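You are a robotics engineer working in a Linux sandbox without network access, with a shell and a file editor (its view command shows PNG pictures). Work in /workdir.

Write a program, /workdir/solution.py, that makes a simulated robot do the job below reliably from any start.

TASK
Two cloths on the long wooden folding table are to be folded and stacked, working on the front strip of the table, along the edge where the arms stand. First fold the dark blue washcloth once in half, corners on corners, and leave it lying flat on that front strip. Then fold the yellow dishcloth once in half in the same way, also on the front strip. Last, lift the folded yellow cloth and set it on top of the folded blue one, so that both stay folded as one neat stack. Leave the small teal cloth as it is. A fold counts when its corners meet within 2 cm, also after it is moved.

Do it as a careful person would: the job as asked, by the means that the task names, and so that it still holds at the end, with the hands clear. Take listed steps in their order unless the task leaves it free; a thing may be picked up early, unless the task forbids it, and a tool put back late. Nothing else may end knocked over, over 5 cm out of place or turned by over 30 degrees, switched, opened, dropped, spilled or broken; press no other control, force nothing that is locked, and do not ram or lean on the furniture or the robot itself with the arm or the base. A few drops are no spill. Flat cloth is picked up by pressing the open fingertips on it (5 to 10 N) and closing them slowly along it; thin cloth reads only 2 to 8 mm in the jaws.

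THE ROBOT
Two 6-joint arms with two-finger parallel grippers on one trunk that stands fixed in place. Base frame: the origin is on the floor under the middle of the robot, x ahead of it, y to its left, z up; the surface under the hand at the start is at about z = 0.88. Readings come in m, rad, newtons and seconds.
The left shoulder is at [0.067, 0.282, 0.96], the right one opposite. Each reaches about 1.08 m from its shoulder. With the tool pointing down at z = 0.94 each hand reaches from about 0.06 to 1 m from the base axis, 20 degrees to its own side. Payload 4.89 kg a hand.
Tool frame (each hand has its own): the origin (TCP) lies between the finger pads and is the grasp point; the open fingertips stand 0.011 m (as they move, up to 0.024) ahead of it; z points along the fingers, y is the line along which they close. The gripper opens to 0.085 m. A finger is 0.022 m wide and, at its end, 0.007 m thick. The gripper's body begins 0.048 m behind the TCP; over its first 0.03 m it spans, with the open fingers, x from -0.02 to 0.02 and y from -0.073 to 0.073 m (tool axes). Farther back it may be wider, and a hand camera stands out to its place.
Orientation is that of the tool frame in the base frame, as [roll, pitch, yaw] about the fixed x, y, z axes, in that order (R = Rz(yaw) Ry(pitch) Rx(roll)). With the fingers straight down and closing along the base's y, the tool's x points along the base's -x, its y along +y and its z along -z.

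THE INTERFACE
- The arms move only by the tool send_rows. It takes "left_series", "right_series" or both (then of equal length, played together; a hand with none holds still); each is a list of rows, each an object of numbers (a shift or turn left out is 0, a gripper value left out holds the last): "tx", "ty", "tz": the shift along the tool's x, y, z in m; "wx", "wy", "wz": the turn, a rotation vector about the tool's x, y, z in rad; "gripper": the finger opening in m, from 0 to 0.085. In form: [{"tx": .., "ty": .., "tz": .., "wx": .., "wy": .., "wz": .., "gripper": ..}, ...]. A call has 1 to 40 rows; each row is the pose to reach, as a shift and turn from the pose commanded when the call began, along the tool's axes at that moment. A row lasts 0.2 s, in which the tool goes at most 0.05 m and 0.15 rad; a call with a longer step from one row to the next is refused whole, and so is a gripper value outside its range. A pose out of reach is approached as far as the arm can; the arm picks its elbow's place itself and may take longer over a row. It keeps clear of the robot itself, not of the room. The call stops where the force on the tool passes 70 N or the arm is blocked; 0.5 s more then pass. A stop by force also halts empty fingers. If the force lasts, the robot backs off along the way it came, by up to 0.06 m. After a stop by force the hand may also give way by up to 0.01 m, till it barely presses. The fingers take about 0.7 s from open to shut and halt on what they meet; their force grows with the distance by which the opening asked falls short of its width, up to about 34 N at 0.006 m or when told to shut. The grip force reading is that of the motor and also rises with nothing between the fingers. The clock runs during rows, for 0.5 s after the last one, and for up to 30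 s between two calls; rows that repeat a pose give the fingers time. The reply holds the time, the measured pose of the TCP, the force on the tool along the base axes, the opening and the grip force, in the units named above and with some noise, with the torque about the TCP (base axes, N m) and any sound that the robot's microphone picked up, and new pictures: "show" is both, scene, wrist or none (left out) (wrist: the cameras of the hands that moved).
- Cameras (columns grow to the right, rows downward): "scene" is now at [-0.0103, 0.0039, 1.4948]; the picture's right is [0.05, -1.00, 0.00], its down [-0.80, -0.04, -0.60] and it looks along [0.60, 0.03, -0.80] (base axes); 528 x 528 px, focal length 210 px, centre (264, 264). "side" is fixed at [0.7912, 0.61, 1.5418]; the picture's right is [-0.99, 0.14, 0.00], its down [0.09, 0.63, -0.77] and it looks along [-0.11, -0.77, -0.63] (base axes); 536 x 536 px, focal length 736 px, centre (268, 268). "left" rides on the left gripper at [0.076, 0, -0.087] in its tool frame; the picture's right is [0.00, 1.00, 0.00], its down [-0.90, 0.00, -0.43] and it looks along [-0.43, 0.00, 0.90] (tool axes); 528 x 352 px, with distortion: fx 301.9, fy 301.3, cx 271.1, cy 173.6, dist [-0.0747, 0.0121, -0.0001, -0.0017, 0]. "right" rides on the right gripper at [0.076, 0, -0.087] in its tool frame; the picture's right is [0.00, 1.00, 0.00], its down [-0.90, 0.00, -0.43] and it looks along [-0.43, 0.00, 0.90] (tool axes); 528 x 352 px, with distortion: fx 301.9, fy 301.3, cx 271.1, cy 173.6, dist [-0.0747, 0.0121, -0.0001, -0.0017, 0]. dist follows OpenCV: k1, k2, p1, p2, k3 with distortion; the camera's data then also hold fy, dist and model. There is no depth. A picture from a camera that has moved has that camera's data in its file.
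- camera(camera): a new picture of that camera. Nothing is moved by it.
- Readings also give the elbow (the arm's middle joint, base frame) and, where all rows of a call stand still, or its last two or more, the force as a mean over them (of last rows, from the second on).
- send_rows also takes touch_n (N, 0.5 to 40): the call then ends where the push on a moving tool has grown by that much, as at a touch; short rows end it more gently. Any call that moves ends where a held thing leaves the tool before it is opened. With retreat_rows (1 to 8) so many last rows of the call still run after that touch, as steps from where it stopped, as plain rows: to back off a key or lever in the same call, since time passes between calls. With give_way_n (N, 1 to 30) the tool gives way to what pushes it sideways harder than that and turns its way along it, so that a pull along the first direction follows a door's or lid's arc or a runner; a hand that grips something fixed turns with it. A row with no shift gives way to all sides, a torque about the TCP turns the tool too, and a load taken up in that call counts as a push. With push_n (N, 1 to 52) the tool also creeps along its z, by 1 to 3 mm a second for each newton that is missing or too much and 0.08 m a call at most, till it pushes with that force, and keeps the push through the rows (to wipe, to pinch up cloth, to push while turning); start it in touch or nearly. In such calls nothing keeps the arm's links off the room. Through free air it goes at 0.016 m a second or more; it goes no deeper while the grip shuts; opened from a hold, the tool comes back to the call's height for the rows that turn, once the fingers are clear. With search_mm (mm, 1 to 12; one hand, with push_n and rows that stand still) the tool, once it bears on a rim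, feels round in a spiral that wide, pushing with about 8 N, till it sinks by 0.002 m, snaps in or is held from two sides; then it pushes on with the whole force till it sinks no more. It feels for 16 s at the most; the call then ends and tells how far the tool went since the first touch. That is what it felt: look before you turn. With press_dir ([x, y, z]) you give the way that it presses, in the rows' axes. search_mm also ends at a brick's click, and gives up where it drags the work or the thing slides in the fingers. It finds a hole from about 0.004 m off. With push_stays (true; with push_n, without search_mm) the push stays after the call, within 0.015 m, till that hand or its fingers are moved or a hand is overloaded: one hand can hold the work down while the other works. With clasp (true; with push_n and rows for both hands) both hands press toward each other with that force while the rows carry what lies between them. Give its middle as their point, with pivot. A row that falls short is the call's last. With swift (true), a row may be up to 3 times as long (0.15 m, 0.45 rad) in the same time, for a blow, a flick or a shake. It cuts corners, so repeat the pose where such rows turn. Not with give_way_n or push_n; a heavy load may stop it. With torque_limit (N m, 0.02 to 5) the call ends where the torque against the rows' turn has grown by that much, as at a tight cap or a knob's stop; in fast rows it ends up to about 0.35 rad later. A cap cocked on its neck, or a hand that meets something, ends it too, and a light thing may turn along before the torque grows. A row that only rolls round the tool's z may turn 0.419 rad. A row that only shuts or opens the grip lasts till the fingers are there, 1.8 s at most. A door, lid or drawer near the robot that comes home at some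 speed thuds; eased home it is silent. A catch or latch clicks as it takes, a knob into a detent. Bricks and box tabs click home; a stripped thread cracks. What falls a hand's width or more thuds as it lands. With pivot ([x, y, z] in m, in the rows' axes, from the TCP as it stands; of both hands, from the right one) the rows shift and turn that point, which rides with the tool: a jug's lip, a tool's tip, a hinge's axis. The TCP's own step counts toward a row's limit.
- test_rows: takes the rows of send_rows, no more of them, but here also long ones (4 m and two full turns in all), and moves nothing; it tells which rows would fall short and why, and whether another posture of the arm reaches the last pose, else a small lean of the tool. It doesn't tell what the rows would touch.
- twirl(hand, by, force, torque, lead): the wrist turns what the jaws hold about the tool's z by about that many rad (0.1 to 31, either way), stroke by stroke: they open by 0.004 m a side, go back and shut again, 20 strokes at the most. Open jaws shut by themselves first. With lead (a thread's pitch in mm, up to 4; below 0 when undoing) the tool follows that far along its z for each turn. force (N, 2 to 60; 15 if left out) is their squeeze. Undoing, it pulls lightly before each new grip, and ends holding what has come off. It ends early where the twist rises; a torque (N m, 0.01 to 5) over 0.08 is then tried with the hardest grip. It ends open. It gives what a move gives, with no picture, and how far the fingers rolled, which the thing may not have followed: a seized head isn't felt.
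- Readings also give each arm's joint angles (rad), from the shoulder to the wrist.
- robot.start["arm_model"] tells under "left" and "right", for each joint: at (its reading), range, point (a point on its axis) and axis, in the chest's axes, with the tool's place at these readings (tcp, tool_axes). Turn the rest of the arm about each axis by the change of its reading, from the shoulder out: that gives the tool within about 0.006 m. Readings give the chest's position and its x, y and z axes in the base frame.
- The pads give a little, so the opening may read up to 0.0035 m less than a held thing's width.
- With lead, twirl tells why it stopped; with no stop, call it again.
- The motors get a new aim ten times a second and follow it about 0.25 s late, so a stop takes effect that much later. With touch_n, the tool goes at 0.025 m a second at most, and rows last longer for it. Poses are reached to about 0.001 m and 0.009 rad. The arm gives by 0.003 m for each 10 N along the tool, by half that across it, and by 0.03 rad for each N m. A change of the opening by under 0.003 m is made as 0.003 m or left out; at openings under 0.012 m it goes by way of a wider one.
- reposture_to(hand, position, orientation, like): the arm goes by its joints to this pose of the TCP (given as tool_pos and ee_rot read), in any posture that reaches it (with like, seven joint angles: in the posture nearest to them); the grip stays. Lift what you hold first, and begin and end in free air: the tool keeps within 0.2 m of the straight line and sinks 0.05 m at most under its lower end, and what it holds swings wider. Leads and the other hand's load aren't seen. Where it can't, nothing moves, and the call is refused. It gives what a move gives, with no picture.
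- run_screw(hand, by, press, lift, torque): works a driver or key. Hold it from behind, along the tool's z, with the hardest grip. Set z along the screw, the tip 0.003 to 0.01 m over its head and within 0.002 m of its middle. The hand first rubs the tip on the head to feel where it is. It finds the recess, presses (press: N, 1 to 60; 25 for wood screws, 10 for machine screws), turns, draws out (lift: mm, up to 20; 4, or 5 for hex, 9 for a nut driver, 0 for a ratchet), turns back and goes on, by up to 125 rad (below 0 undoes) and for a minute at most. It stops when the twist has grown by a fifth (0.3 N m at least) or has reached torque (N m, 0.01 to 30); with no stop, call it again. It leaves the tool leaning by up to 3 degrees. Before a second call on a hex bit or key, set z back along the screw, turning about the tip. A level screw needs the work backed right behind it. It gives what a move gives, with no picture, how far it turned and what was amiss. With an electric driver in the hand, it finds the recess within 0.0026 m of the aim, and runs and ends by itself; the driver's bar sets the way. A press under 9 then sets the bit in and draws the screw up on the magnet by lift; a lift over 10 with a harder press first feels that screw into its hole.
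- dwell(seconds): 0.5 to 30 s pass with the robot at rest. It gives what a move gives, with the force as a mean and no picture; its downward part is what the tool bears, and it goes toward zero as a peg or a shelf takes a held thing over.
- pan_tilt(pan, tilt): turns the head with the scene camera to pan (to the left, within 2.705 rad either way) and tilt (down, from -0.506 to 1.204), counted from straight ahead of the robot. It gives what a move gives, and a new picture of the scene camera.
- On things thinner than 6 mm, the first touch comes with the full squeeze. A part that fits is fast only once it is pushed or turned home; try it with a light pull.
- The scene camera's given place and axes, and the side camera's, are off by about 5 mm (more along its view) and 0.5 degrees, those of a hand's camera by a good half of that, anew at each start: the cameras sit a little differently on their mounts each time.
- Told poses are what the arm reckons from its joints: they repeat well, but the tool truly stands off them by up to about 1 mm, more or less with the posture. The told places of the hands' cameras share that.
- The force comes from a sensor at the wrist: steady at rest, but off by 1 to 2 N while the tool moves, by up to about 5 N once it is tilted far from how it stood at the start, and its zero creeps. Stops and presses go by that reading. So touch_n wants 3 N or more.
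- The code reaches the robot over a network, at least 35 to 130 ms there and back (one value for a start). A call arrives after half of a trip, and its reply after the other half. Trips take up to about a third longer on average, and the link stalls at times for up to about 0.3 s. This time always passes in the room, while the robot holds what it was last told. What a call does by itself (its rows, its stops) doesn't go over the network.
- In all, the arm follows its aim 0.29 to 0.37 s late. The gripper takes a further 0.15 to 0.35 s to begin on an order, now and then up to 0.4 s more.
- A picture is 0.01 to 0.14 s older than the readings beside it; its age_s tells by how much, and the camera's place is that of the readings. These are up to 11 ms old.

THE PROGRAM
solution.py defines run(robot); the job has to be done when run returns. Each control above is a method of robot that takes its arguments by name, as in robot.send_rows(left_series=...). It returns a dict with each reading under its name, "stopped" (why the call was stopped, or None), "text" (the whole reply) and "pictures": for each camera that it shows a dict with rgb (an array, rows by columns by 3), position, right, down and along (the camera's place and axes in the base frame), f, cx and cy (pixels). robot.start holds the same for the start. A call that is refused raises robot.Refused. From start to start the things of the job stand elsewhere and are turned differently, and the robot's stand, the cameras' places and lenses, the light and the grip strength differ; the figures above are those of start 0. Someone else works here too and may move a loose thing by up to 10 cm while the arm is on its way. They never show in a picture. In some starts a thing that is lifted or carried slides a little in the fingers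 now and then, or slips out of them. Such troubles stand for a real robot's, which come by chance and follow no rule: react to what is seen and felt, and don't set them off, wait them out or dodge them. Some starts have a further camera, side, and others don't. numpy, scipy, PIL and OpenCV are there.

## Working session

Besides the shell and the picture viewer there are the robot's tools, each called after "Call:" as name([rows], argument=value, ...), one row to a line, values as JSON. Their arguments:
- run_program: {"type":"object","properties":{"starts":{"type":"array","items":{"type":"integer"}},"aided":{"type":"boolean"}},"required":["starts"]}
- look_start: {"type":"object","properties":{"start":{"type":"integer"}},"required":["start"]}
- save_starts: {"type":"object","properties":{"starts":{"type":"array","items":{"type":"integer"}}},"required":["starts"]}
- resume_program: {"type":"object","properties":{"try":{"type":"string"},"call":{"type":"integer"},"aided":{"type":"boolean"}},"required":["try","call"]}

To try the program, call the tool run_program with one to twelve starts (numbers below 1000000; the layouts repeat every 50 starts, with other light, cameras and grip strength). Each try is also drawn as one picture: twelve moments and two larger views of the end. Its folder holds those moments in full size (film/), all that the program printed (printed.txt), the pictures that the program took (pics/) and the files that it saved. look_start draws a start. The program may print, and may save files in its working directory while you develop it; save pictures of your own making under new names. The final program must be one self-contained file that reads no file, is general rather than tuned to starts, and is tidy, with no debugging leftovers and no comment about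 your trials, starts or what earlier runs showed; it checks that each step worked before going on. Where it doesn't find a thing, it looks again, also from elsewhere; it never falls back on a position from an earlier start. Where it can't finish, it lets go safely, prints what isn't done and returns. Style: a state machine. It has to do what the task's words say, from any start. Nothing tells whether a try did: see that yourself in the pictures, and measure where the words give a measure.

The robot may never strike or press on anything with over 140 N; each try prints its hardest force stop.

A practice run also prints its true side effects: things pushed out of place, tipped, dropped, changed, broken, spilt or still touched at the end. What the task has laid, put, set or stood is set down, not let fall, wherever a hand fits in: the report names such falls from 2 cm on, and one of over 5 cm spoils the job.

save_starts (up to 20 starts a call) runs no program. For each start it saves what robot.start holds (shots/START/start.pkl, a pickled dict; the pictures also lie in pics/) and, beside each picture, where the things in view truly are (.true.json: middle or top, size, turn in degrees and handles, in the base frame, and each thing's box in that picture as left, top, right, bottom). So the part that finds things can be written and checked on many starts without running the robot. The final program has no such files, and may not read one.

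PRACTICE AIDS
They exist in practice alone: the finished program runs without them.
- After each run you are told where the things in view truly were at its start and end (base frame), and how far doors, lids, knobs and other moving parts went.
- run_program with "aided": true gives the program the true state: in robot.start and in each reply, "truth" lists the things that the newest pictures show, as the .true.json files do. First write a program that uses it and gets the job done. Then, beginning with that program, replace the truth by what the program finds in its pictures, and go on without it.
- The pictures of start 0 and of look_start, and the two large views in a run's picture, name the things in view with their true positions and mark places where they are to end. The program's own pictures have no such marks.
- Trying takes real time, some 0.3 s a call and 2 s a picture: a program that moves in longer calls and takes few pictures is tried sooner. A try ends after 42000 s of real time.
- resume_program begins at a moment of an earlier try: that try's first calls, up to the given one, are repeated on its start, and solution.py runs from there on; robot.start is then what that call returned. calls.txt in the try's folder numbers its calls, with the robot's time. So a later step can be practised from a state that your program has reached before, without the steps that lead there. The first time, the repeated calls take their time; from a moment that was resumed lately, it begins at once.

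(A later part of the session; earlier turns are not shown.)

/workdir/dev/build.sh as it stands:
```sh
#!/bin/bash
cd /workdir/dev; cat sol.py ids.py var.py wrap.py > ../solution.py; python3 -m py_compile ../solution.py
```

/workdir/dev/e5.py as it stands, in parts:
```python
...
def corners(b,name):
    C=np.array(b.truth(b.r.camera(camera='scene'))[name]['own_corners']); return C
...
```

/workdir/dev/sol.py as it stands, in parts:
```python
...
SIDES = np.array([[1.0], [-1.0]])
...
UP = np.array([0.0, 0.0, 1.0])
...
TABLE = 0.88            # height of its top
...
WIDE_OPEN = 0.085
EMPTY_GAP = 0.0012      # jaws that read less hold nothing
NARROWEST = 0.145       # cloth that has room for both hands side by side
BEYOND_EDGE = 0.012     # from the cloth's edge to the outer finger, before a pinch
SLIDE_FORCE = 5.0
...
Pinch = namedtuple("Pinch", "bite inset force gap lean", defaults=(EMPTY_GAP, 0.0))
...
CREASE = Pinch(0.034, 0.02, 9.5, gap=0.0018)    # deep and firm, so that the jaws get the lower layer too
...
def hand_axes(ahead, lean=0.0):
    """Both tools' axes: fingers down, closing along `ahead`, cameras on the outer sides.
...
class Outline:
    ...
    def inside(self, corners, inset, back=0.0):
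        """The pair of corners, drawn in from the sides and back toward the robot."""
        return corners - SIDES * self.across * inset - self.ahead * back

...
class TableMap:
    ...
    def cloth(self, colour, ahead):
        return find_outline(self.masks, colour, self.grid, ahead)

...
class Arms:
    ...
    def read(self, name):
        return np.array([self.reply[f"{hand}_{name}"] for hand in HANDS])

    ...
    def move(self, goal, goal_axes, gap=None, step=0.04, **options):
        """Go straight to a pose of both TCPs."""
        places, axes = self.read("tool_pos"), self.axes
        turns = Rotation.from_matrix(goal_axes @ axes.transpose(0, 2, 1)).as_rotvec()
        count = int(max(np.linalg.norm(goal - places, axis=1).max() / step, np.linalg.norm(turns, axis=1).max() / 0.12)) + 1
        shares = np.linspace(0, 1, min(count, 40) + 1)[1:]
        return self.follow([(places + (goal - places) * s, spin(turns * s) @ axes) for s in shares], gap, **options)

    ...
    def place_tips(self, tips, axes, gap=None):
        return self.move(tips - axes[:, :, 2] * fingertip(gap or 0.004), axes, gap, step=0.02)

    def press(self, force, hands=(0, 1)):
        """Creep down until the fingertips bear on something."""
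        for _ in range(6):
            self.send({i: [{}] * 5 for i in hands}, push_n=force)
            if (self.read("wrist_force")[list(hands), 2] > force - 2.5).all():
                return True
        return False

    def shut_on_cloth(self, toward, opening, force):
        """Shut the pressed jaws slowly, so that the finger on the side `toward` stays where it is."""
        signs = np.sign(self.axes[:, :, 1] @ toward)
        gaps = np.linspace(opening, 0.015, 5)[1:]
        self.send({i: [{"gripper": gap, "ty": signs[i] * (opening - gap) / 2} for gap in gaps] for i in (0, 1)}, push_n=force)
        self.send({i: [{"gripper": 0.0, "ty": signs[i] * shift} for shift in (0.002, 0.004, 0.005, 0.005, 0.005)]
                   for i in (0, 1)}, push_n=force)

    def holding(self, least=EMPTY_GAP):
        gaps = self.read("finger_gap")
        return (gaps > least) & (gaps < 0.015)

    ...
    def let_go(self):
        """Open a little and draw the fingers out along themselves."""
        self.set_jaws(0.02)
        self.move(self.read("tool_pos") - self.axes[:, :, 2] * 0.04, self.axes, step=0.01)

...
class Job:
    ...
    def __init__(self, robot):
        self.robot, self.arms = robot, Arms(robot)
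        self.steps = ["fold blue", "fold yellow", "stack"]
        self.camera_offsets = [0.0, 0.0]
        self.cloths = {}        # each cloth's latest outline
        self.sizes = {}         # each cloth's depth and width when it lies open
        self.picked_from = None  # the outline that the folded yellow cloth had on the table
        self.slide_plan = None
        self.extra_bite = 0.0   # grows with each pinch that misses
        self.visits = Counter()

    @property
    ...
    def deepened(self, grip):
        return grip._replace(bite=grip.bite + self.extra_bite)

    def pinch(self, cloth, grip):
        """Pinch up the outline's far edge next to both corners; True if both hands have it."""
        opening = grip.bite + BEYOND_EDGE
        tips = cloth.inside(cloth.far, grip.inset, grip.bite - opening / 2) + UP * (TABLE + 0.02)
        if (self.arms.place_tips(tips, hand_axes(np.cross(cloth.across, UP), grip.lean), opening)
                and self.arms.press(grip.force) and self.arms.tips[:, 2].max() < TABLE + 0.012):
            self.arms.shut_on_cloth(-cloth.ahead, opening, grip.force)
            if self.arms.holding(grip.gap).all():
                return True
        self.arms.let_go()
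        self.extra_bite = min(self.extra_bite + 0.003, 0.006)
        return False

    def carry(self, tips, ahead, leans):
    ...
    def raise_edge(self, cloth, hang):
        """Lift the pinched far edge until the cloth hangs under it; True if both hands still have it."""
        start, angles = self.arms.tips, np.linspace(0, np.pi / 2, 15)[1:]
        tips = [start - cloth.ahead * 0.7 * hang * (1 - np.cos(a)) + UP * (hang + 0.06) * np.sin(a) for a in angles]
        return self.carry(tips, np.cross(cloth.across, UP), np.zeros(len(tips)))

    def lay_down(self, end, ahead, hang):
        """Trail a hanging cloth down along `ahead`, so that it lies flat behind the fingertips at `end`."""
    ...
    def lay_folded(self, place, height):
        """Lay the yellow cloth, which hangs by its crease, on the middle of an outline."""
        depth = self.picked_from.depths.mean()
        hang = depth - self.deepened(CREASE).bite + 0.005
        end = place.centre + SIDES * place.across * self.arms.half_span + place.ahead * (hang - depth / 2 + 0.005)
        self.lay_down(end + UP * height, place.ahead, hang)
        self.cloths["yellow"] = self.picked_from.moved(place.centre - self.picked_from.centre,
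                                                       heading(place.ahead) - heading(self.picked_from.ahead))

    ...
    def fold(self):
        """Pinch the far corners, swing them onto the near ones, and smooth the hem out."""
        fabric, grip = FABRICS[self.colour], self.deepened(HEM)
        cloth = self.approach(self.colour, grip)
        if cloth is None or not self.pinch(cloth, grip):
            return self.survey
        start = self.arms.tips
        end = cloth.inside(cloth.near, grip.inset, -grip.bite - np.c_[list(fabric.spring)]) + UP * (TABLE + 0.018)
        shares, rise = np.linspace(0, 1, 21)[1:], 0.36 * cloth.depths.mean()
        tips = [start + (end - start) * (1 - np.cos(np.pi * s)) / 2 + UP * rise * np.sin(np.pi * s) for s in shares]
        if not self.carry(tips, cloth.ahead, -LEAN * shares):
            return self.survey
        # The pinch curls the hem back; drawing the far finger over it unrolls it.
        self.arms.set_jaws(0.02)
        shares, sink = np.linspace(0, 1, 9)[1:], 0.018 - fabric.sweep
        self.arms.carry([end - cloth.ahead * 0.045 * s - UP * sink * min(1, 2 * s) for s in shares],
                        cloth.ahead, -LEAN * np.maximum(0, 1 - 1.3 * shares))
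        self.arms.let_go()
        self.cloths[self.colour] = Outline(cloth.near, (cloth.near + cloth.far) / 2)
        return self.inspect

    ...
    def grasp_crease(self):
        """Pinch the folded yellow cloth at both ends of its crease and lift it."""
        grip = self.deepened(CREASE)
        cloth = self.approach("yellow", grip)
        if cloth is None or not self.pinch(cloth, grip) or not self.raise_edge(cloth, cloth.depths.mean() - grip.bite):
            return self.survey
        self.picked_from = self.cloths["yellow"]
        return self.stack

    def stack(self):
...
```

View /tmp/m.png

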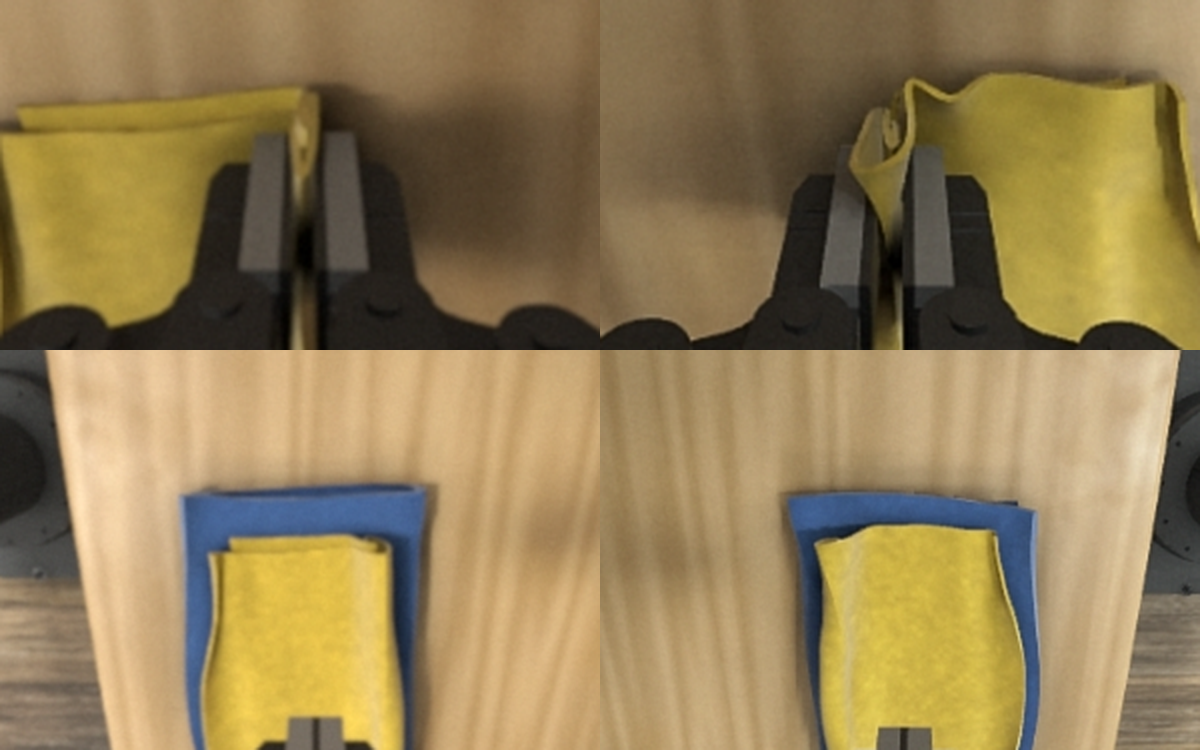

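```bash
cd /workdir/dev; cp sol.py sol_019.py; python3 - <<'E'
s=open('sol.py').read()
def rep(a,b):
    global s
    assert s.count(a)==1,a
    s=s.replace(a,b)
rep('''EMPTY_GAP = 0.0012      # jaws that read less hold nothing
''','''EMPTY_GAP = 0.0012      # jaws that read less hold nothing
LOOP_GAP = 0.0058       # jaws that read more on a crease may hold a loop of the upper layer alone
''')
rep('''    def pinch(self, cloth, grip):
        """Pinch up the outline's far edge next to both corners; True if both hands have it."""
        opening = grip.bite + BEYOND_EDGE
        tips = cloth.inside(cloth.far, grip.inset, grip.bite - opening / 2) + UP * (TABLE + 0.02)
        if (self.arms.place_tips(tips, hand_axes(np.cross(cloth.across, UP), grip.lean), opening)
                and self.arms.press(grip.force) and self.arms.tips[:, 2].max() < TABLE + 0.012):
            self.arms.shut_on_cloth(-cloth.ahead, opening, grip.force)
            if self.arms.holding(grip.gap).all():
                return True
        self.arms.let_go()
        self.extra_bite = min(self.extra_bite + 0.003, 0.006)
        return False
''','''    def gather(self, cloth, grip, tips, opening):
        """Press the open fingertips down from `tips` and shut them; True if both hands have the cloth."""
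        if (self.arms.place_tips(tips, hand_axes(np.cross(cloth.across, UP), grip.lean), opening)
                and self.arms.press(grip.force) and self.arms.tips[:, 2].max() < TABLE + 0.012):
            self.arms.shut_on_cloth(-cloth.ahead, opening, grip.force)
            if self.arms.holding(grip.gap).all():
                return True
        self.arms.let_go()
        self.extra_bite = min(self.extra_bite + 0.003, 0.006)
        return False

    def pinch(self, cloth, grip):
        """Pinch up the outline's far edge next to both corners."""
        opening = grip.bite + BEYOND_EDGE
        tips = cloth.inside(cloth.far, grip.inset, grip.bite - opening / 2) + UP * (TABLE + 0.02)
        return self.gather(cloth, grip, tips, opening)

    def pinch_more(self, cloth, grip):
        """Loosen the jaws around the pinched cloth and gather a little more of it."""
        tips = self.arms.tips * [1, 1, 0] - cloth.ahead * 0.002 + UP * (TABLE + 0.012)
        self.arms.move(self.arms.read("tool_pos") + UP * 0.008, self.arms.axes, 0.012, step=0.004)
        return self.gather(cloth, grip, tips, 0.03)
''')
rep('''        depth = self.picked_from.depths.mean()
        hang = depth - self.deepened(CREASE).bite + 0.005
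        end = place.centre + SIDES * place.across * self.arms.half_span + place.ahead * (hang - depth / 2 + 0.005)
        self.lay_down(end + UP * height, place.ahead, hang)
''','''        beyond_middle = self.hang - self.picked_from.depths.mean() / 2 + 0.007
        end = place.centre + SIDES * place.across * self.arms.half_span + place.ahead * beyond_middle
        self.lay_down(end + UP * height, place.ahead, self.hang + 0.002)
''')
rep('''        if cloth is None or not self.pinch(cloth, grip) or not self.raise_edge(cloth, cloth.depths.mean() - grip.bite):
            return self.survey
        self.picked_from = self.cloths["yellow"]
        return self.stack
''','''        if cloth is None or not self.pinch(cloth, grip):
            return self.survey
        if self.arms.read("finger_gap").max() > LOOP_GAP and not self.pinch_more(cloth, grip):
            return self.survey
        self.picked_from, self.hang = self.cloths["yellow"], np.mean((self.arms.tips - cloth.near) @ cloth.ahead)
        return self.stack if self.raise_edge(cloth, self.hang) else self.survey
''')
rep('''        self.cloths = {}        # each cloth's latest outline
        self.sizes = {}         # each cloth's depth and width when it lies open
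        self.picked_from = None  # the outline that the folded yellow cloth had on the table
        self.slide_plan = None
        self.extra_bite = 0.0   # grows with each pinch that misses
''','''        self.cloths = {}            # each cloth's latest outline
        self.sizes = {}             # each cloth's depth and width when it lies open
        self.picked_from = None     # the outline that the folded yellow cloth had on the table
        self.hang = 0.0             # how much of it hangs under the fingers
        self.extra_bite = 0.0       # grows with each pinch that misses
        self.slide_plan = None
''')
open('sol.py','w').write(s)
E
cat ids.py | cut -c1-300 | head -20
cat > var.py <<'E'
def pick(k,robot):
    import random
    if int(abs(robot.start['left_tool_pos'][0])*1e4)%2: return dict(LOOP_GAP=0.0)
    return dict(LOOP_GAP=1.0,CREASE=Pinch(0.044,0.02,9.5,gap=0.0018))
E
bash build.sh
cat rep3.py
```

```text
IDS={0: [0.6321, 0.3157, 1.1281, 0.5874, -0.2362, 1.0955], 1: [0.6283, 0.3877, 1.1506, 0.5434, -0.1386, 1.12], 2: [0.5783, 0.2816, 1.1721, 0.6827, -0.3068, 1.0645], 3: [0.5128, 0.2267, 1.1687, 0.6282, -0.3159, 1.1117], 4: [0.4805, 0.2879, 1.1638, 0.5698, -0.1759, 1.1175], 5: [0.6493, 0.2022, 1.0811,
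def start_id(robot):
    v=np.array(list(robot.start['left_tool_pos'])+list(robot.start['right_tool_pos']))
    return min(IDS,key=lambda k:np.linalg.norm(np.array(IDS[k])-v))
import sys,glob,pickle,re,numpy as np
for pat in sys.argv[1:]:
  for d in sorted(glob.glob(f'/workdir/runs/{pat}*')):
    R=pickle.load(open(d+'/rec.pkl','rb')); L=open(d+'/log.txt').read(); v=[x for k,x in R[0].items() if k not in('what','id')]
    f=[r for r in R if r.get('what')=='look_at' and r['colour']=='yellow' and r['state']=='inspect' and 'gap' in r and max(r['depths'])<150]
    s=[r for r in R if r.get('state')=='check_stack' and 'gap' in r]; b=[r for r in R if r.get('what')=='look_at' and r['colour']=='blue' and 'gap' in r]
    n=lambda G:np.linalg.norm(G,axis=1).round().astype(int).tolist()
    g=re.findall(r'g=(-?[\d.]+) gf=(\S+) \|.*g=(-?[\d.]+) gf=(\S+)',L.split('STATE stack')[-1])[0]
    st=''.join(x[0] if x!='survey' else '' for x in re.findall(r'STATE (\w+)',L))
    print(f"{v} {d.split('start')[-1]} {st} blue{n(b[-1]['gap'])} fold{f[0]['gap']} D{f[0]['depths']} stack{s[-1]['gap']} {n(s[-1]['gap'])} D{s[-1]['depths']} sb{s[-1]['setback']} g{'/'.join(g)}".replace(', ',',') if f and s else (v,d,st), open(d+'/printed.txt').read().strip()[:60])
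```

Call:
run_program(starts=[150,151,152,153,154,155,156,157,158,159,160,161], aided=true)

```text
start 150: the program ran to its end; ended at 116 s after 80 calls; force stops 0; side effects: none; picture: runs/023_start150/film.png
truly, at the start (base frame, m): blue washcloth middle [0.528, 0.038, 0.883], its own corners [[0.421, 0.135, 0.883], [0.429, -0.063, 0.883], [0.628, -0.055, 0.884], [0.62, 0.142, 0.884]], 100% lying open; folding table front top [0.495, 0.04, 0.88], turned -90.0 degrees; yellow dishcloth middle [0.528, -0.262, 0.881], its own corners [[0.434, -0.168, 0.881], [0.421, -0.336, 0.881], [0.617, -0.352, 0.883], [0.631, -0.185, 0.881]], 100% lying open; stain brush middle [0.625, 0.24, 0.897], turned -80.0 degrees; sponge middle [0.625, 0.37, 0.896]; dosing cup middle [0.735, 0.41, 0.91], turned -90.0 degrees; brass door key middle [0.785, 0.245, 0.881], turned -70.0 degrees; stain kit drawer middle [0.597, 0.26, 0.75], slid to 0.0 (shut 0.0, open 0.336); kitchen scale tare button middle [0.664, -0.385, 0.899], slid to -0.0 (shut 0.0, open 0.002); kitchen scale middle [0.75, -0.33, 0.889], turned -90.0 degrees; sock drawer middle [0.597, -0.18, 0.75], slid to -0.0 (shut 0.0, open 0.336); teal baby washcloth middle [0.699, 0.577, 0.883], its own corners [[0.627, 0.649, 0.884], [0.629, 0.511, 0.883], [0.766, 0.508, 0.885], [0.765, 0.646, 0.883]], 100% lying open
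truly, at the end (base frame, m): blue washcloth middle [0.474, 0.037, 0.886], its own corners [[0.426, 0.136, 0.883], [0.432, -0.061, 0.883], [0.429, -0.061, 0.893], [0.425, 0.135, 0.891]], 54% lying open; folding table front top [0.495, 0.04, 0.88], turned -90.0 degrees; yellow dishcloth middle [0.473, 0.037, 0.896], its own corners [[0.43, 0.12, 0.894], [0.439, -0.047, 0.893], [0.439, -0.043, 0.903], [0.433, 0.12, 0.904]], 44% lying open; stain brush middle [0.625, 0.24, 0.897], turned -80.0 degrees; sponge middle [0.625, 0.37, 0.896]; kitchen scale tare button middle [0.664, -0.385, 0.899], slid to -0.0 (shut 0.0, open 0.002); kitchen scale middle [0.75, -0.33, 0.889], turned -90.0 degrees; brass door key middle [0.785, 0.245, 0.881], turned -70.0 degrees; dosing cup middle [0.735, 0.41, 0.91], turned -90.0 degrees; sock drawer middle [0.597, -0.18, 0.75], slid to -0.0 (shut 0.0, open 0.336); stain kit drawer middle [0.597, 0.26, 0.75], slid to 0.0 (shut 0.0, open 0.336)
truly, parts that move: stain kit drawer slides from 0 (shut) to 336 (open) mm: 0 at the start, 0 to 0 on the way, 0 at the end; kitchen scale tare button slides from 0 (shut) to 2 (open) mm: -0 at the start, -0 to -0 on the way, -0 at the end; sock drawer slides from 0 (shut) to 336 (open) mm: -0 at the start, -0 to -0 on the way, -0 at the end; clothes peg leg turns from 0 (shut) to 22 (open) degrees: -0 at the start, -0 to -0 on the way, -0 at the end; clothes peg leg turns from 0 (shut) to 22 (open) degrees: -0 at the start, -0 to -0 on the way, -0 at the end; spare pacs drawer slides from 0 (shut) to 336 (open) mm: 0 at the start, 0 to 0 on the way, 0 at the end; clothes peg leg turns from 0 (shut) to 22 (open) degrees: -0 at the start, -0 to -0 on the way, -0 at the end; clothes peg leg turns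 from 0 (shut) to 22 (open) degrees: -0 at the start, -0 to -0 on the way, -0 at the end

start 151: the program crashed; ended at 0 s after 0 calls; force stops 0; side effects: none; picture: runs/023_start151/film.png
truly, at the start (base frame, m): blue washcloth middle [0.578, 0.088, 0.883], its own corners [[0.471, 0.185, 0.883], [0.479, -0.013, 0.883], [0.678, -0.005, 0.884], [0.67, 0.192, 0.884]], 100% lying open; folding table front top [0.545, 0.09, 0.88], turned -90.0 degrees; yellow dishcloth middle [0.578, -0.212, 0.881], its own corners [[0.484, -0.118, 0.881], [0.471, -0.286, 0.881], [0.667, -0.302, 0.883], [0.681, -0.135, 0.881]], 100% lying open; kitchen scale tare button middle [0.714, -0.335, 0.899], slid to -0.0 (shut 0.0, open 0.002); kitchen scale middle [0.8, -0.28, 0.889], turned -90.0 degrees; stain brush middle [0.586, 0.29, 0.897], turned -80.0 degrees; sock drawer middle [0.647, -0.13, 0.75], slid to -0.0 (shut 0.0, open 0.336); sponge middle [0.586, 0.42, 0.896]; dosing cup middle [0.696, 0.46, 0.91], turned -90.0 degrees; clothes peg middle [0.985, -0.172, 0.889], turned 0.0 degrees; clothes peg leg middle [0.983, -0.183, 0.889], turned to -0.0 degrees (shut 0.0, open 22.0); clothes peg leg middle [0.983, -0.149, 0.889], turned to -0.0 degrees (shut 0.0, open 22.0); clothes peg middle [0.985, -0.138, 0.889], turned 0.0 degrees; clothes peg middle [0.985, -0.206, 0.889], turned 0.0 degrees; clothes peg leg middle [0.983, -0.217, 0.889], turned to -0.0 degrees (shut 0.0, open 22.0); peg tray middle [0.985, -0.195, 0.892], turned -90.0 degrees
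truly, at the end (base frame, m): blue washcloth middle [0.578, 0.088, 0.883], its own corners [[0.471, 0.185, 0.883], [0.479, -0.013, 0.883], [0.678, -0.005, 0.884], [0.67, 0.192, 0.884]], 100% lying open; folding table front top [0.545, 0.09, 0.88], turned -90.0 degrees; yellow dishcloth middle [0.578, -0.212, 0.881], its own corners [[0.484, -0.118, 0.881], [0.471, -0.286, 0.881], [0.667, -0.302, 0.883], [0.681, -0.135, 0.881]], 100% lying open; kitchen scale tare button middle [0.714, -0.335, 0.899], slid to -0.0 (shut 0.0, open 0.002); kitchen scale middle [0.8, -0.28, 0.889], turned -90.0 degrees; stain brush middle [0.586, 0.29, 0.897], turned -80.0 degrees; sock drawer middle [0.647, -0.13, 0.75], slid to -0.0 (shut 0.0, open 0.336); sponge middle [0.586, 0.42, 0.896]; dosing cup middle [0.696, 0.46, 0.91], turned -90.0 degrees; clothes peg middle [0.985, -0.172, 0.889], turned 0.0 degrees; clothes peg leg middle [0.983, -0.183, 0.889], turned to -0.0 degrees (shut 0.0, open 22.0); clothes peg leg middle [0.983, -0.149, 0.889], turned to -0.0 degrees (shut 0.0, open 22.0); clothes peg middle [0.985, -0.138, 0.889], turned 0.0 degrees; clothes peg middle [0.985, -0.206, 0.889], turned 0.0 degrees; clothes peg leg middle [0.983, -0.217, 0.889], turned to -0.0 degrees (shut 0.0, open 22.0); peg tray middle [0.985, -0.195, 0.892], turned -90.0 degrees
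truly, parts that move: kitchen scale tare button slides from 0 (shut) to 2 (open) mm: -0 at the start, -0 to -0 on the way, -0 at the end; sock drawer slides from 0 (shut) to 336 (open) mm: -0 at the start, -0 to -0 on the way, -0 at the end; clothes peg leg turns from 0 (shut) to 22 (open) degrees: -0 at the start, -0 to -0 on the way, -0 at the end; clothes peg leg turns from 0 (shut) to 22 (open) degrees: -0 at the start, -0 to -0 on the way, -0 at the end; clothes peg leg turns from 0 (shut) to 22 (open) degrees: -0 at the start, -0 to -0 on the way, -0 at the end
Traceback (most recent call last):
  File "solution.py", line 753, in run
    k=start_id(robot); v=pick(k,robot); globals().update(v); note(what='variant',id=k,**v)
                                                             ~~~~^^^^^^^^^^^^^^^^^^^^^^^^^
  File "solution.py", line 731, in note
    def note(**k): DEV['rec'].append(k); pickle.dump(DEV['rec'],open('rec.pkl','wb')); log('NOTE',k)
                                         ~~~~~~~~~~~^^^^^^^^^^^^^^^^^^^^^^^^^^^^^^^^^
_pickle.PicklingError: Can't pickle <class '<run_path>.Pinch'>: import of module '<run_path>' failed

start 152: the program ran to its end; ended at 117 s after 80 calls; force stops 0; side effects: none; picture: runs/023_start152/film.png
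truly, at the start (base frame, m): blue washcloth middle [0.628, 0.088, 0.883], its own corners [[0.521, 0.185, 0.883], [0.529, -0.013, 0.883], [0.728, -0.005, 0.884], [0.72, 0.192, 0.884]], 100% lying open; folding table front top [0.595, 0.09, 0.88], turned -90.0 degrees; yellow dishcloth middle [0.628, -0.212, 0.881], its own corners [[0.534, -0.118, 0.881], [0.521, -0.286, 0.881], [0.717, -0.302, 0.883], [0.731, -0.135, 0.881]], 100% lying open; stain brush middle [0.625, 0.29, 0.897], turned -80.0 degrees; sponge middle [0.625, 0.42, 0.896]; dosing cup middle [0.735, 0.46, 0.91], turned -90.0 degrees; brass door key middle [0.885, 0.295, 0.881], turned -70.0 degrees; stain kit drawer middle [0.697, 0.31, 0.75], slid to 0.0 (shut 0.0, open 0.336); teal baby washcloth middle [0.799, 0.627, 0.883], its own corners [[0.727, 0.699, 0.884], [0.729, 0.561, 0.883], [0.866, 0.558, 0.885], [0.865, 0.696, 0.883]], 100% lying open; sock drawer middle [0.697, -0.13, 0.75], slid to -0.0 (shut 0.0, open 0.336); kitchen scale middle [0.85, -0.28, 0.889], turned -90.0 degrees; catch jug middle [0.997, 0.6, 0.928], turned -90.0 degrees
truly, at the end (base frame, m): blue washcloth middle [0.575, 0.088, 0.886], its own corners [[0.525, 0.186, 0.883], [0.531, -0.011, 0.883], [0.529, -0.006, 0.894], [0.53, 0.189, 0.891]], 54% lying open; folding table front top [0.595, 0.09, 0.88], turned -90.0 degrees; yellow dishcloth middle [0.576, 0.089, 0.897], its own corners [[0.538, 0.173, 0.894], [0.543, 0.006, 0.893], [0.539, 0.01, 0.903], [0.541, 0.174, 0.903]], 41% lying open; stain brush middle [0.625, 0.29, 0.897], turned -80.0 degrees; sponge middle [0.625, 0.42, 0.896]; kitchen scale tare button middle [0.764, -0.335, 0.899], slid to -0.0 (shut 0.0, open 0.002); dosing cup middle [0.735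, 0.46, 0.91], turned -90.0 degrees; kitchen scale middle [0.85, -0.28, 0.889], turned -90.0 degrees; sock drawer middle [0.697, -0.13, 0.75], slid to -0.0 (shut 0.0, open 0.336); stain kit drawer middle [0.697, 0.31, 0.75], slid to 0.0 (shut 0.0, open 0.336); brass door key middle [0.885, 0.295, 0.881], turned -70.0 degrees
truly, parts that move: stain kit drawer slides from 0 (shut) to 336 (open) mm: 0 at the start, 0 to 0 on the way, 0 at the end; sock drawer slides from 0 (shut) to 336 (open) mm: -0 at the start, -0 to -0 on the way, -0 at the end; clothes peg leg turns from 0 (shut) to 22 (open) degrees: -0 at the start, -0 to -0 on the way, -0 at the end; clothes peg leg turns from 0 (shut) to 22 (open) degrees: -0 at the start, -0 to -0 on the way, -0 at the end; spare pacs drawer slides from 0 (shut) to 336 (open) mm: 0 at the start, 0 to 0 on the way, 0 at the end; clothes peg leg turns from 0 (shut) to 22 (open) degrees: -0 at the start, -0 to -0 on the way, -0 at the end; kitchen scale tare button slides from 0 (shut) to 2 (open) mm: -0 at the start, -0 to -0 on the way, -0 at the end

start 153: the program ran to its end; ended at 115 s after 80 calls; force stops 0; side effects: none; picture: runs/023_start153/film.png
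truly, at the start (base frame, m): blue washcloth middle [0.578, 0.038, 0.883], its own corners [[0.471, 0.135, 0.883], [0.479, -0.063, 0.883], [0.678, -0.055, 0.884], [0.67, 0.142, 0.884]], 100% lying open; folding table front top [0.545, 0.04, 0.88], turned -90.0 degrees; yellow dishcloth middle [0.578, -0.262, 0.881], its own corners [[0.484, -0.168, 0.881], [0.471, -0.336, 0.881], [0.667, -0.352, 0.883], [0.681, -0.185, 0.881]], 100% lying open; kitchen scale tare button middle [0.714, -0.385, 0.899], slid to -0.0 (shut 0.0, open 0.002); stain brush middle [0.577, 0.24, 0.897], turned -80.0 degrees; kitchen scale middle [0.8, -0.33, 0.889], turned -90.0 degrees; sponge middle [0.577, 0.37, 0.896]; dosing cup middle [0.687, 0.41, 0.91], turned -90.0 degrees; sock drawer middle [0.647, -0.18, 0.75], slid to -0.0 (shut 0.0, open 0.336); clothes peg leg middle [0.983, -0.267, 0.889], turned to -0.0 degrees (shut 0.0, open 22.0); clothes peg middle [0.985, -0.256, 0.889], turned 0.0 degrees; clothes peg middle [0.985, -0.29, 0.889], turned 0.0 degrees; clothes peg leg middle [0.983, -0.301, 0.889], turned to -0.0 degrees (shut 0.0, open 22.0); brass door key middle [0.835, 0.245, 0.881], turned -70.0 degrees; clothes peg leg middle [0.983, -0.233, 0.889], turned to -0.0 degrees (shut 0.0, open 22.0); clothes peg middle [0.985, -0.222, 0.889], turned 0.0 degrees
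truly, at the end (base frame, m): blue washcloth middle [0.52, 0.038, 0.886], its own corners [[0.472, 0.135, 0.883], [0.484, -0.061, 0.883], [0.473, -0.06, 0.893], [0.464, 0.134, 0.887]], 55% lying open; folding table front top [0.545, 0.04, 0.88], turned -90.0 degrees; yellow dishcloth middle [0.519, 0.038, 0.896], its own corners [[0.475, 0.12, 0.894], [0.49, -0.047, 0.893], [0.487, -0.044, 0.902], [0.477, 0.119, 0.903]], 44% lying open; stain brush middle [0.577, 0.24, 0.897], turned -80.0 degrees; sponge middle [0.577, 0.37, 0.896]; dosing cup middle [0.687, 0.41, 0.91], turned -90.0 degrees; kitchen scale tare button middle [0.714, -0.385, 0.899], slid to -0.0 (shut 0.0, open 0.002); kitchen scale middle [0.8, -0.33, 0.889], turned -90.0 degrees; brass door key middle [0.835, 0.245, 0.881], turned -70.0 degrees; stain kit drawer middle [0.647, 0.26, 0.75], slid to 0.0 (shut 0.0, open 0.336); sock drawer middle [0.647, -0.18, 0.75], slid to -0.0 (shut 0.0, open 0.336)
truly, parts that move: kitchen scale tare button slides from 0 (shut) to 2 (open) mm: -0 at the start, -0 to -0 on the way, -0 at the end; sock drawer slides from 0 (shut) to 336 (open) mm: -0 at the start, -0 to -0 on the way, -0 at the end; clothes peg leg turns from 0 (shut) to 22 (open) degrees: -0 at the start, -0 to -0 on the way, -0 at the end; clothes peg leg turns from 0 (shut) to 22 (open) degrees: -0 at the start, -0 to -0 on the way, -0 at the end; clothes peg leg turns from 0 (shut) to 22 (open) degrees: -0 at the start, -0 to -0 on the way, -0 at the end; stain kit drawer slides from 0 (shut) to 336 (open) mm: 0 at the start, 0 to 0 on the way, 0 at the end; spare pacs drawer slides from 0 (shut) to 336 (open) mm: 0 at the start, 0 to 0 on the way, 0 at the end; clothes peg leg turns from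 0 (shut) to 22 (open) degrees: -0 at the start, -0 to -0 on the way, -0 at the end

start 154: the program ran to its end; ended at 118 s after 82 calls; force stops 0; side effects: none; picture: runs/023_start154/film.png
truly, at the start (base frame, m): blue washcloth middle [0.628, 0.088, 0.883], its own corners [[0.521, 0.185, 0.883], [0.529, -0.013, 0.883], [0.728, -0.005, 0.884], [0.72, 0.192, 0.884]], 100% lying open; folding table front top [0.595, 0.09, 0.88], turned -90.0 degrees; yellow dishcloth middle [0.628, -0.212, 0.881], its own corners [[0.534, -0.118, 0.881], [0.521, -0.286, 0.881], [0.717, -0.302, 0.883], [0.731, -0.135, 0.881]], 100% lying open; stain brush middle [0.659, 0.29, 0.897], turned -80.0 degrees; sponge middle [0.659, 0.42, 0.896]; kitchen scale tare button middle [0.764, -0.335, 0.899], slid to -0.0 (shut 0.0, open 0.002); dosing cup middle [0.769, 0.46, 0.91], turned -90.0 degrees; sock drawer middle [0.697, -0.13, 0.75], slid to -0.0 (shut 0.0, open 0.336); kitchen scale middle [0.85, -0.28, 0.889], turned -90.0 degrees; brass door key middle [0.885, 0.295, 0.881], turned -70.0 degrees; stain kit drawer middle [0.697, 0.31, 0.75], slid to 0.0 (shut 0.0, open 0.336)
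truly, at the end (base frame, m): blue washcloth middle [0.573, 0.086, 0.886], its own corners [[0.525, 0.185, 0.883], [0.532, -0.012, 0.883], [0.527, -0.011, 0.892], [0.523, 0.185, 0.894]], 55% lying open; folding table front top [0.595, 0.09, 0.88], turned -90.0 degrees; yellow dishcloth middle [0.571, 0.086, 0.897], its own corners [[0.529, 0.171, 0.893], [0.539, 0.004, 0.892], [0.54, 0.003, 0.902], [0.53, 0.167, 0.902]], 43% lying open; stain brush middle [0.659, 0.29, 0.897], turned -80.0 degrees; sponge middle [0.659, 0.42, 0.896]; kitchen scale tare button middle [0.764, -0.335, 0.899], slid to -0.0 (shut 0.0, open 0.002); kitchen scale middle [0.85, -0.28, 0.889], turned -90.0 degrees; dosing cup middle [0.769, 0.46, 0.91], turned -90.0 degrees; stain kit drawer middle [0.697, 0.31, 0.75], slid to 0.0 (shut 0.0, open 0.336); sock drawer middle [0.697, -0.13, 0.75], slid to -0.0 (shut 0.0, open 0.336); brass door key middle [0.885, 0.295, 0.881], turned -70.0 degrees
truly, parts that move: kitchen scale tare button slides from 0 (shut) to 2 (open) mm: -0 at the start, -0 to -0 on the way, -0 at the end; sock drawer slides from 0 (shut) to 336 (open) mm: -0 at the start, -0 to -0 on the way, -0 at the end; stain kit drawer slides from 0 (shut) to 336 (open) mm: 0 at the start, 0 to 0 on the way, 0 at the end; clothes peg leg turns from 0 (shut) to 22 (open) degrees: -0 at the start, -0 to -0 on the way, -0 at the end; clothes peg leg turns from 0 (shut) to 22 (open) degrees: -0 at the start, -0 to -0 on the way, -0 at the end; spare pacs drawer slides from 0 (shut) to 336 (open) mm: 0 at the start, 0 to 0 on the way, 0 at the end; clothes peg leg turns from 0 (shut) to 22 (open) degrees: -0 at the start, -0 to -0 on the way, -0 at the end; clothes peg leg turns from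 0 (shut) to 22 (open) degrees: -0 at the start, -0 to -0 on the way, -0 at the end

start 155: the program ran to its end; ended at 121 s after 81 calls; force stops 0; side effects: none; picture: runs/023_start155/film.png
truly, at the start (base frame, m): blue washcloth middle [0.578, 0.038, 0.883], its own corners [[0.471, 0.135, 0.883], [0.479, -0.063, 0.883], [0.678, -0.055, 0.884], [0.67, 0.142, 0.884]], 100% lying open; folding table front top [0.545, 0.04, 0.88], turned -90.0 degrees; yellow dishcloth middle [0.578, -0.262, 0.881], its own corners [[0.484, -0.168, 0.881], [0.471, -0.336, 0.881], [0.667, -0.352, 0.883], [0.681, -0.185, 0.881]], 100% lying open; stain brush middle [0.672, 0.24, 0.897], turned -80.0 degrees; sponge middle [0.672, 0.37, 0.896]; dosing cup middle [0.782, 0.41, 0.91], turned -90.0 degrees; brass door key middle [0.835, 0.245, 0.881], turned -70.0 degrees; stain kit drawer middle [0.647, 0.26, 0.75], slid to 0.0 (shut 0.0, open 0.336); kitchen scale tare button middle [0.714, -0.385, 0.899], slid to -0.0 (shut 0.0, open 0.002); teal baby washcloth middle [0.749, 0.577, 0.883], its own corners [[0.677, 0.649, 0.884], [0.679, 0.511, 0.883], [0.816, 0.508, 0.885], [0.815, 0.646, 0.883]], 100% lying open; kitchen scale middle [0.8, -0.33, 0.889], turned -90.0 degrees; sock drawer middle [0.647, -0.18, 0.75], slid to -0.0 (shut 0.0, open 0.336)
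truly, at the end (base frame, m): blue washcloth middle [0.523, 0.037, 0.886], its own corners [[0.474, 0.135, 0.883], [0.482, -0.062, 0.883], [0.476, -0.06, 0.895], [0.473, 0.137, 0.895]], 55% lying open; folding table front top [0.545, 0.04, 0.88], turned -90.0 degrees; yellow dishcloth middle [0.525, 0.035, 0.897], its own corners [[0.484, 0.12, 0.892], [0.489, -0.048, 0.893], [0.483, -0.041, 0.894], [0.488, 0.119, 0.902]], 44% lying open; stain brush middle [0.672, 0.24, 0.897], turned -80.0 degrees; sponge middle [0.672, 0.37, 0.896]; kitchen scale tare button middle [0.714, -0.385, 0.899], slid to -0.0 (shut 0.0, open 0.002); kitchen scale middle [0.8, -0.33, 0.889], turned -90.0 degrees; dosing cup middle [0.782, 0.41, 0.91], turned -90.0 degrees; brass door key middle [0.835, 0.245, 0.881], turned -70.0 degrees; sock drawer middle [0.647, -0.18, 0.75], slid to -0.0 (shut 0.0, open 0.336); stain kit drawer middle [0.647, 0.26, 0.75], slid to 0.0 (shut 0.0, open 0.336)
truly, parts that move: stain kit drawer slides from 0 (shut) to 336 (open) mm: 0 at the start, 0 to 0 on the way, 0 at the end; kitchen scale tare button slides from 0 (shut) to 2 (open) mm: -0 at the start, -0 to -0 on the way, -0 at the end; sock drawer slides from 0 (shut) to 336 (open) mm: -0 at the start, -0 to -0 on the way, -0 at the end; clothes peg leg turns from 0 (shut) to 22 (open) degrees: -0 at the start, -0 to -0 on the way, -0 at the end; clothes peg leg turns from 0 (shut) to 22 (open) degrees: -0 at the start, -0 to -0 on the way, -0 at the end; spare pacs drawer slides from 0 (shut) to 336 (open) mm: 0 at the start, 0 to 0 on the way, 0 at the end; hand crank washer lid turns from 0 (shut) to 105 (open) degrees: -0 at the start, -0 to -0 on the way, -0 at the end; clothes peg leg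 turns from 0 (shut) to 22 (open) degrees: -0 at the start, -0 to -0 on the way, -0 at the end

start 156: the program crashed; ended at 0 s after 0 calls; force stops 0; side effects: none; picture: runs/023_start156/film.png
truly, at the start (base frame, m): blue washcloth middle [0.578, 0.038, 0.883], its own corners [[0.471, 0.135, 0.883], [0.479, -0.063, 0.883], [0.678, -0.055, 0.884], [0.67, 0.142, 0.884]], 100% lying open; folding table front top [0.545, 0.04, 0.88], turned -90.0 degrees; yellow dishcloth middle [0.578, -0.262, 0.881], its own corners [[0.484, -0.168, 0.881], [0.471, -0.336, 0.881], [0.667, -0.352, 0.883], [0.681, -0.185, 0.881]], 100% lying open; stain brush middle [0.609, 0.24, 0.897], turned -80.0 degrees; kitchen scale tare button middle [0.714, -0.385, 0.899], slid to -0.0 (shut 0.0, open 0.002); sponge middle [0.609, 0.37, 0.896]; kitchen scale middle [0.8, -0.33, 0.889], turned -90.0 degrees; dosing cup middle [0.719, 0.41, 0.91], turned -90.0 degrees; brass door key middle [0.835, 0.245, 0.881], turned -70.0 degrees; hand crank washer lid middle [0.891, -0.62, 1.056], turned to -0.0 degrees (shut 0.0, open 105.0); stain kit drawer middle [0.647, 0.26, 0.75], slid to 0.0 (shut 0.0, open 0.336); sock drawer middle [0.647, -0.18, 0.75], slid to -0.0 (shut 0.0, open 0.336); hand washer crank middle [0.9, -0.635, 1.001], turned to -0.0 degrees (shut 0.0, open 360.0); clothes peg leg middle [0.983, -0.301, 0.889], turned to -0.0 degrees (shut 0.0, open 22.0); clothes peg middle [0.985, -0.29, 0.889], turned 0.0 degrees; clothes peg leg middle [0.983, -0.267, 0.889], turned to -0.0 degrees (shut 0.0, open 22.0)
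truly, at the end (base frame, m): blue washcloth middle [0.578, 0.038, 0.883], its own corners [[0.471, 0.135, 0.883], [0.479, -0.063, 0.883], [0.678, -0.055, 0.884], [0.67, 0.142, 0.884]], 100% lying open; folding table front top [0.545, 0.04, 0.88], turned -90.0 degrees; yellow dishcloth middle [0.578, -0.262, 0.881], its own corners [[0.484, -0.168, 0.881], [0.471, -0.336, 0.881], [0.667, -0.352, 0.883], [0.681, -0.185, 0.881]], 100% lying open; stain brush middle [0.609, 0.24, 0.897], turned -80.0 degrees; kitchen scale tare button middle [0.714, -0.385, 0.899], slid to -0.0 (shut 0.0, open 0.002); sponge middle [0.609, 0.37, 0.896]; kitchen scale middle [0.8, -0.33, 0.889], turned -90.0 degrees; dosing cup middle [0.719, 0.41, 0.91], turned -90.0 degrees; brass door key middle [0.835, 0.245, 0.881], turned -70.0 degrees; hand crank washer lid middle [0.891, -0.62, 1.056], turned to -0.0 degrees (shut 0.0, open 105.0); stain kit drawer middle [0.647, 0.26, 0.75], slid to 0.0 (shut 0.0, open 0.336); sock drawer middle [0.647, -0.18, 0.75], slid to -0.0 (shut 0.0, open 0.336); hand washer crank middle [0.9, -0.635, 1.001], turned to -0.0 degrees (shut 0.0, open 360.0); clothes peg leg middle [0.983, -0.301, 0.889], turned to -0.0 degrees (shut 0.0, open 22.0); clothes peg middle [0.985, -0.29, 0.889], turned 0.0 degrees; clothes peg leg middle [0.983, -0.267, 0.889], turned to -0.0 degrees (shut 0.0, open 22.0)
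truly, parts that move: kitchen scale tare button slides from 0 (shut) to 2 (open) mm: -0 at the start, -0 to -0 on the way, -0 at the end; hand crank washer lid turns from 0 (shut) to 105 (open) degrees: -0 at the start, -0 to -0 on the way, -0 at the end; stain kit drawer slides from 0 (shut) to 336 (open) mm: 0 at the start, 0 to 0 on the way, 0 at the end; sock drawer slides from 0 (shut) to 336 (open) mm: -0 at the start, -0 to -0 on the way, -0 at the end; hand washer crank turns from 0 (shut) to 360 (open) degrees: -0 at the start, -0 to -0 on the way, -0 at the end; clothes peg leg turns from 0 (shut) to 22 (open) degrees: -0 at the start, -0 to -0 on the way, -0 at the end; clothes peg leg turns from 0 (shut) to 22 (open) degrees: -0 at the start, -0 to -0 on the way, -0 at the end
Traceback (most recent call last):
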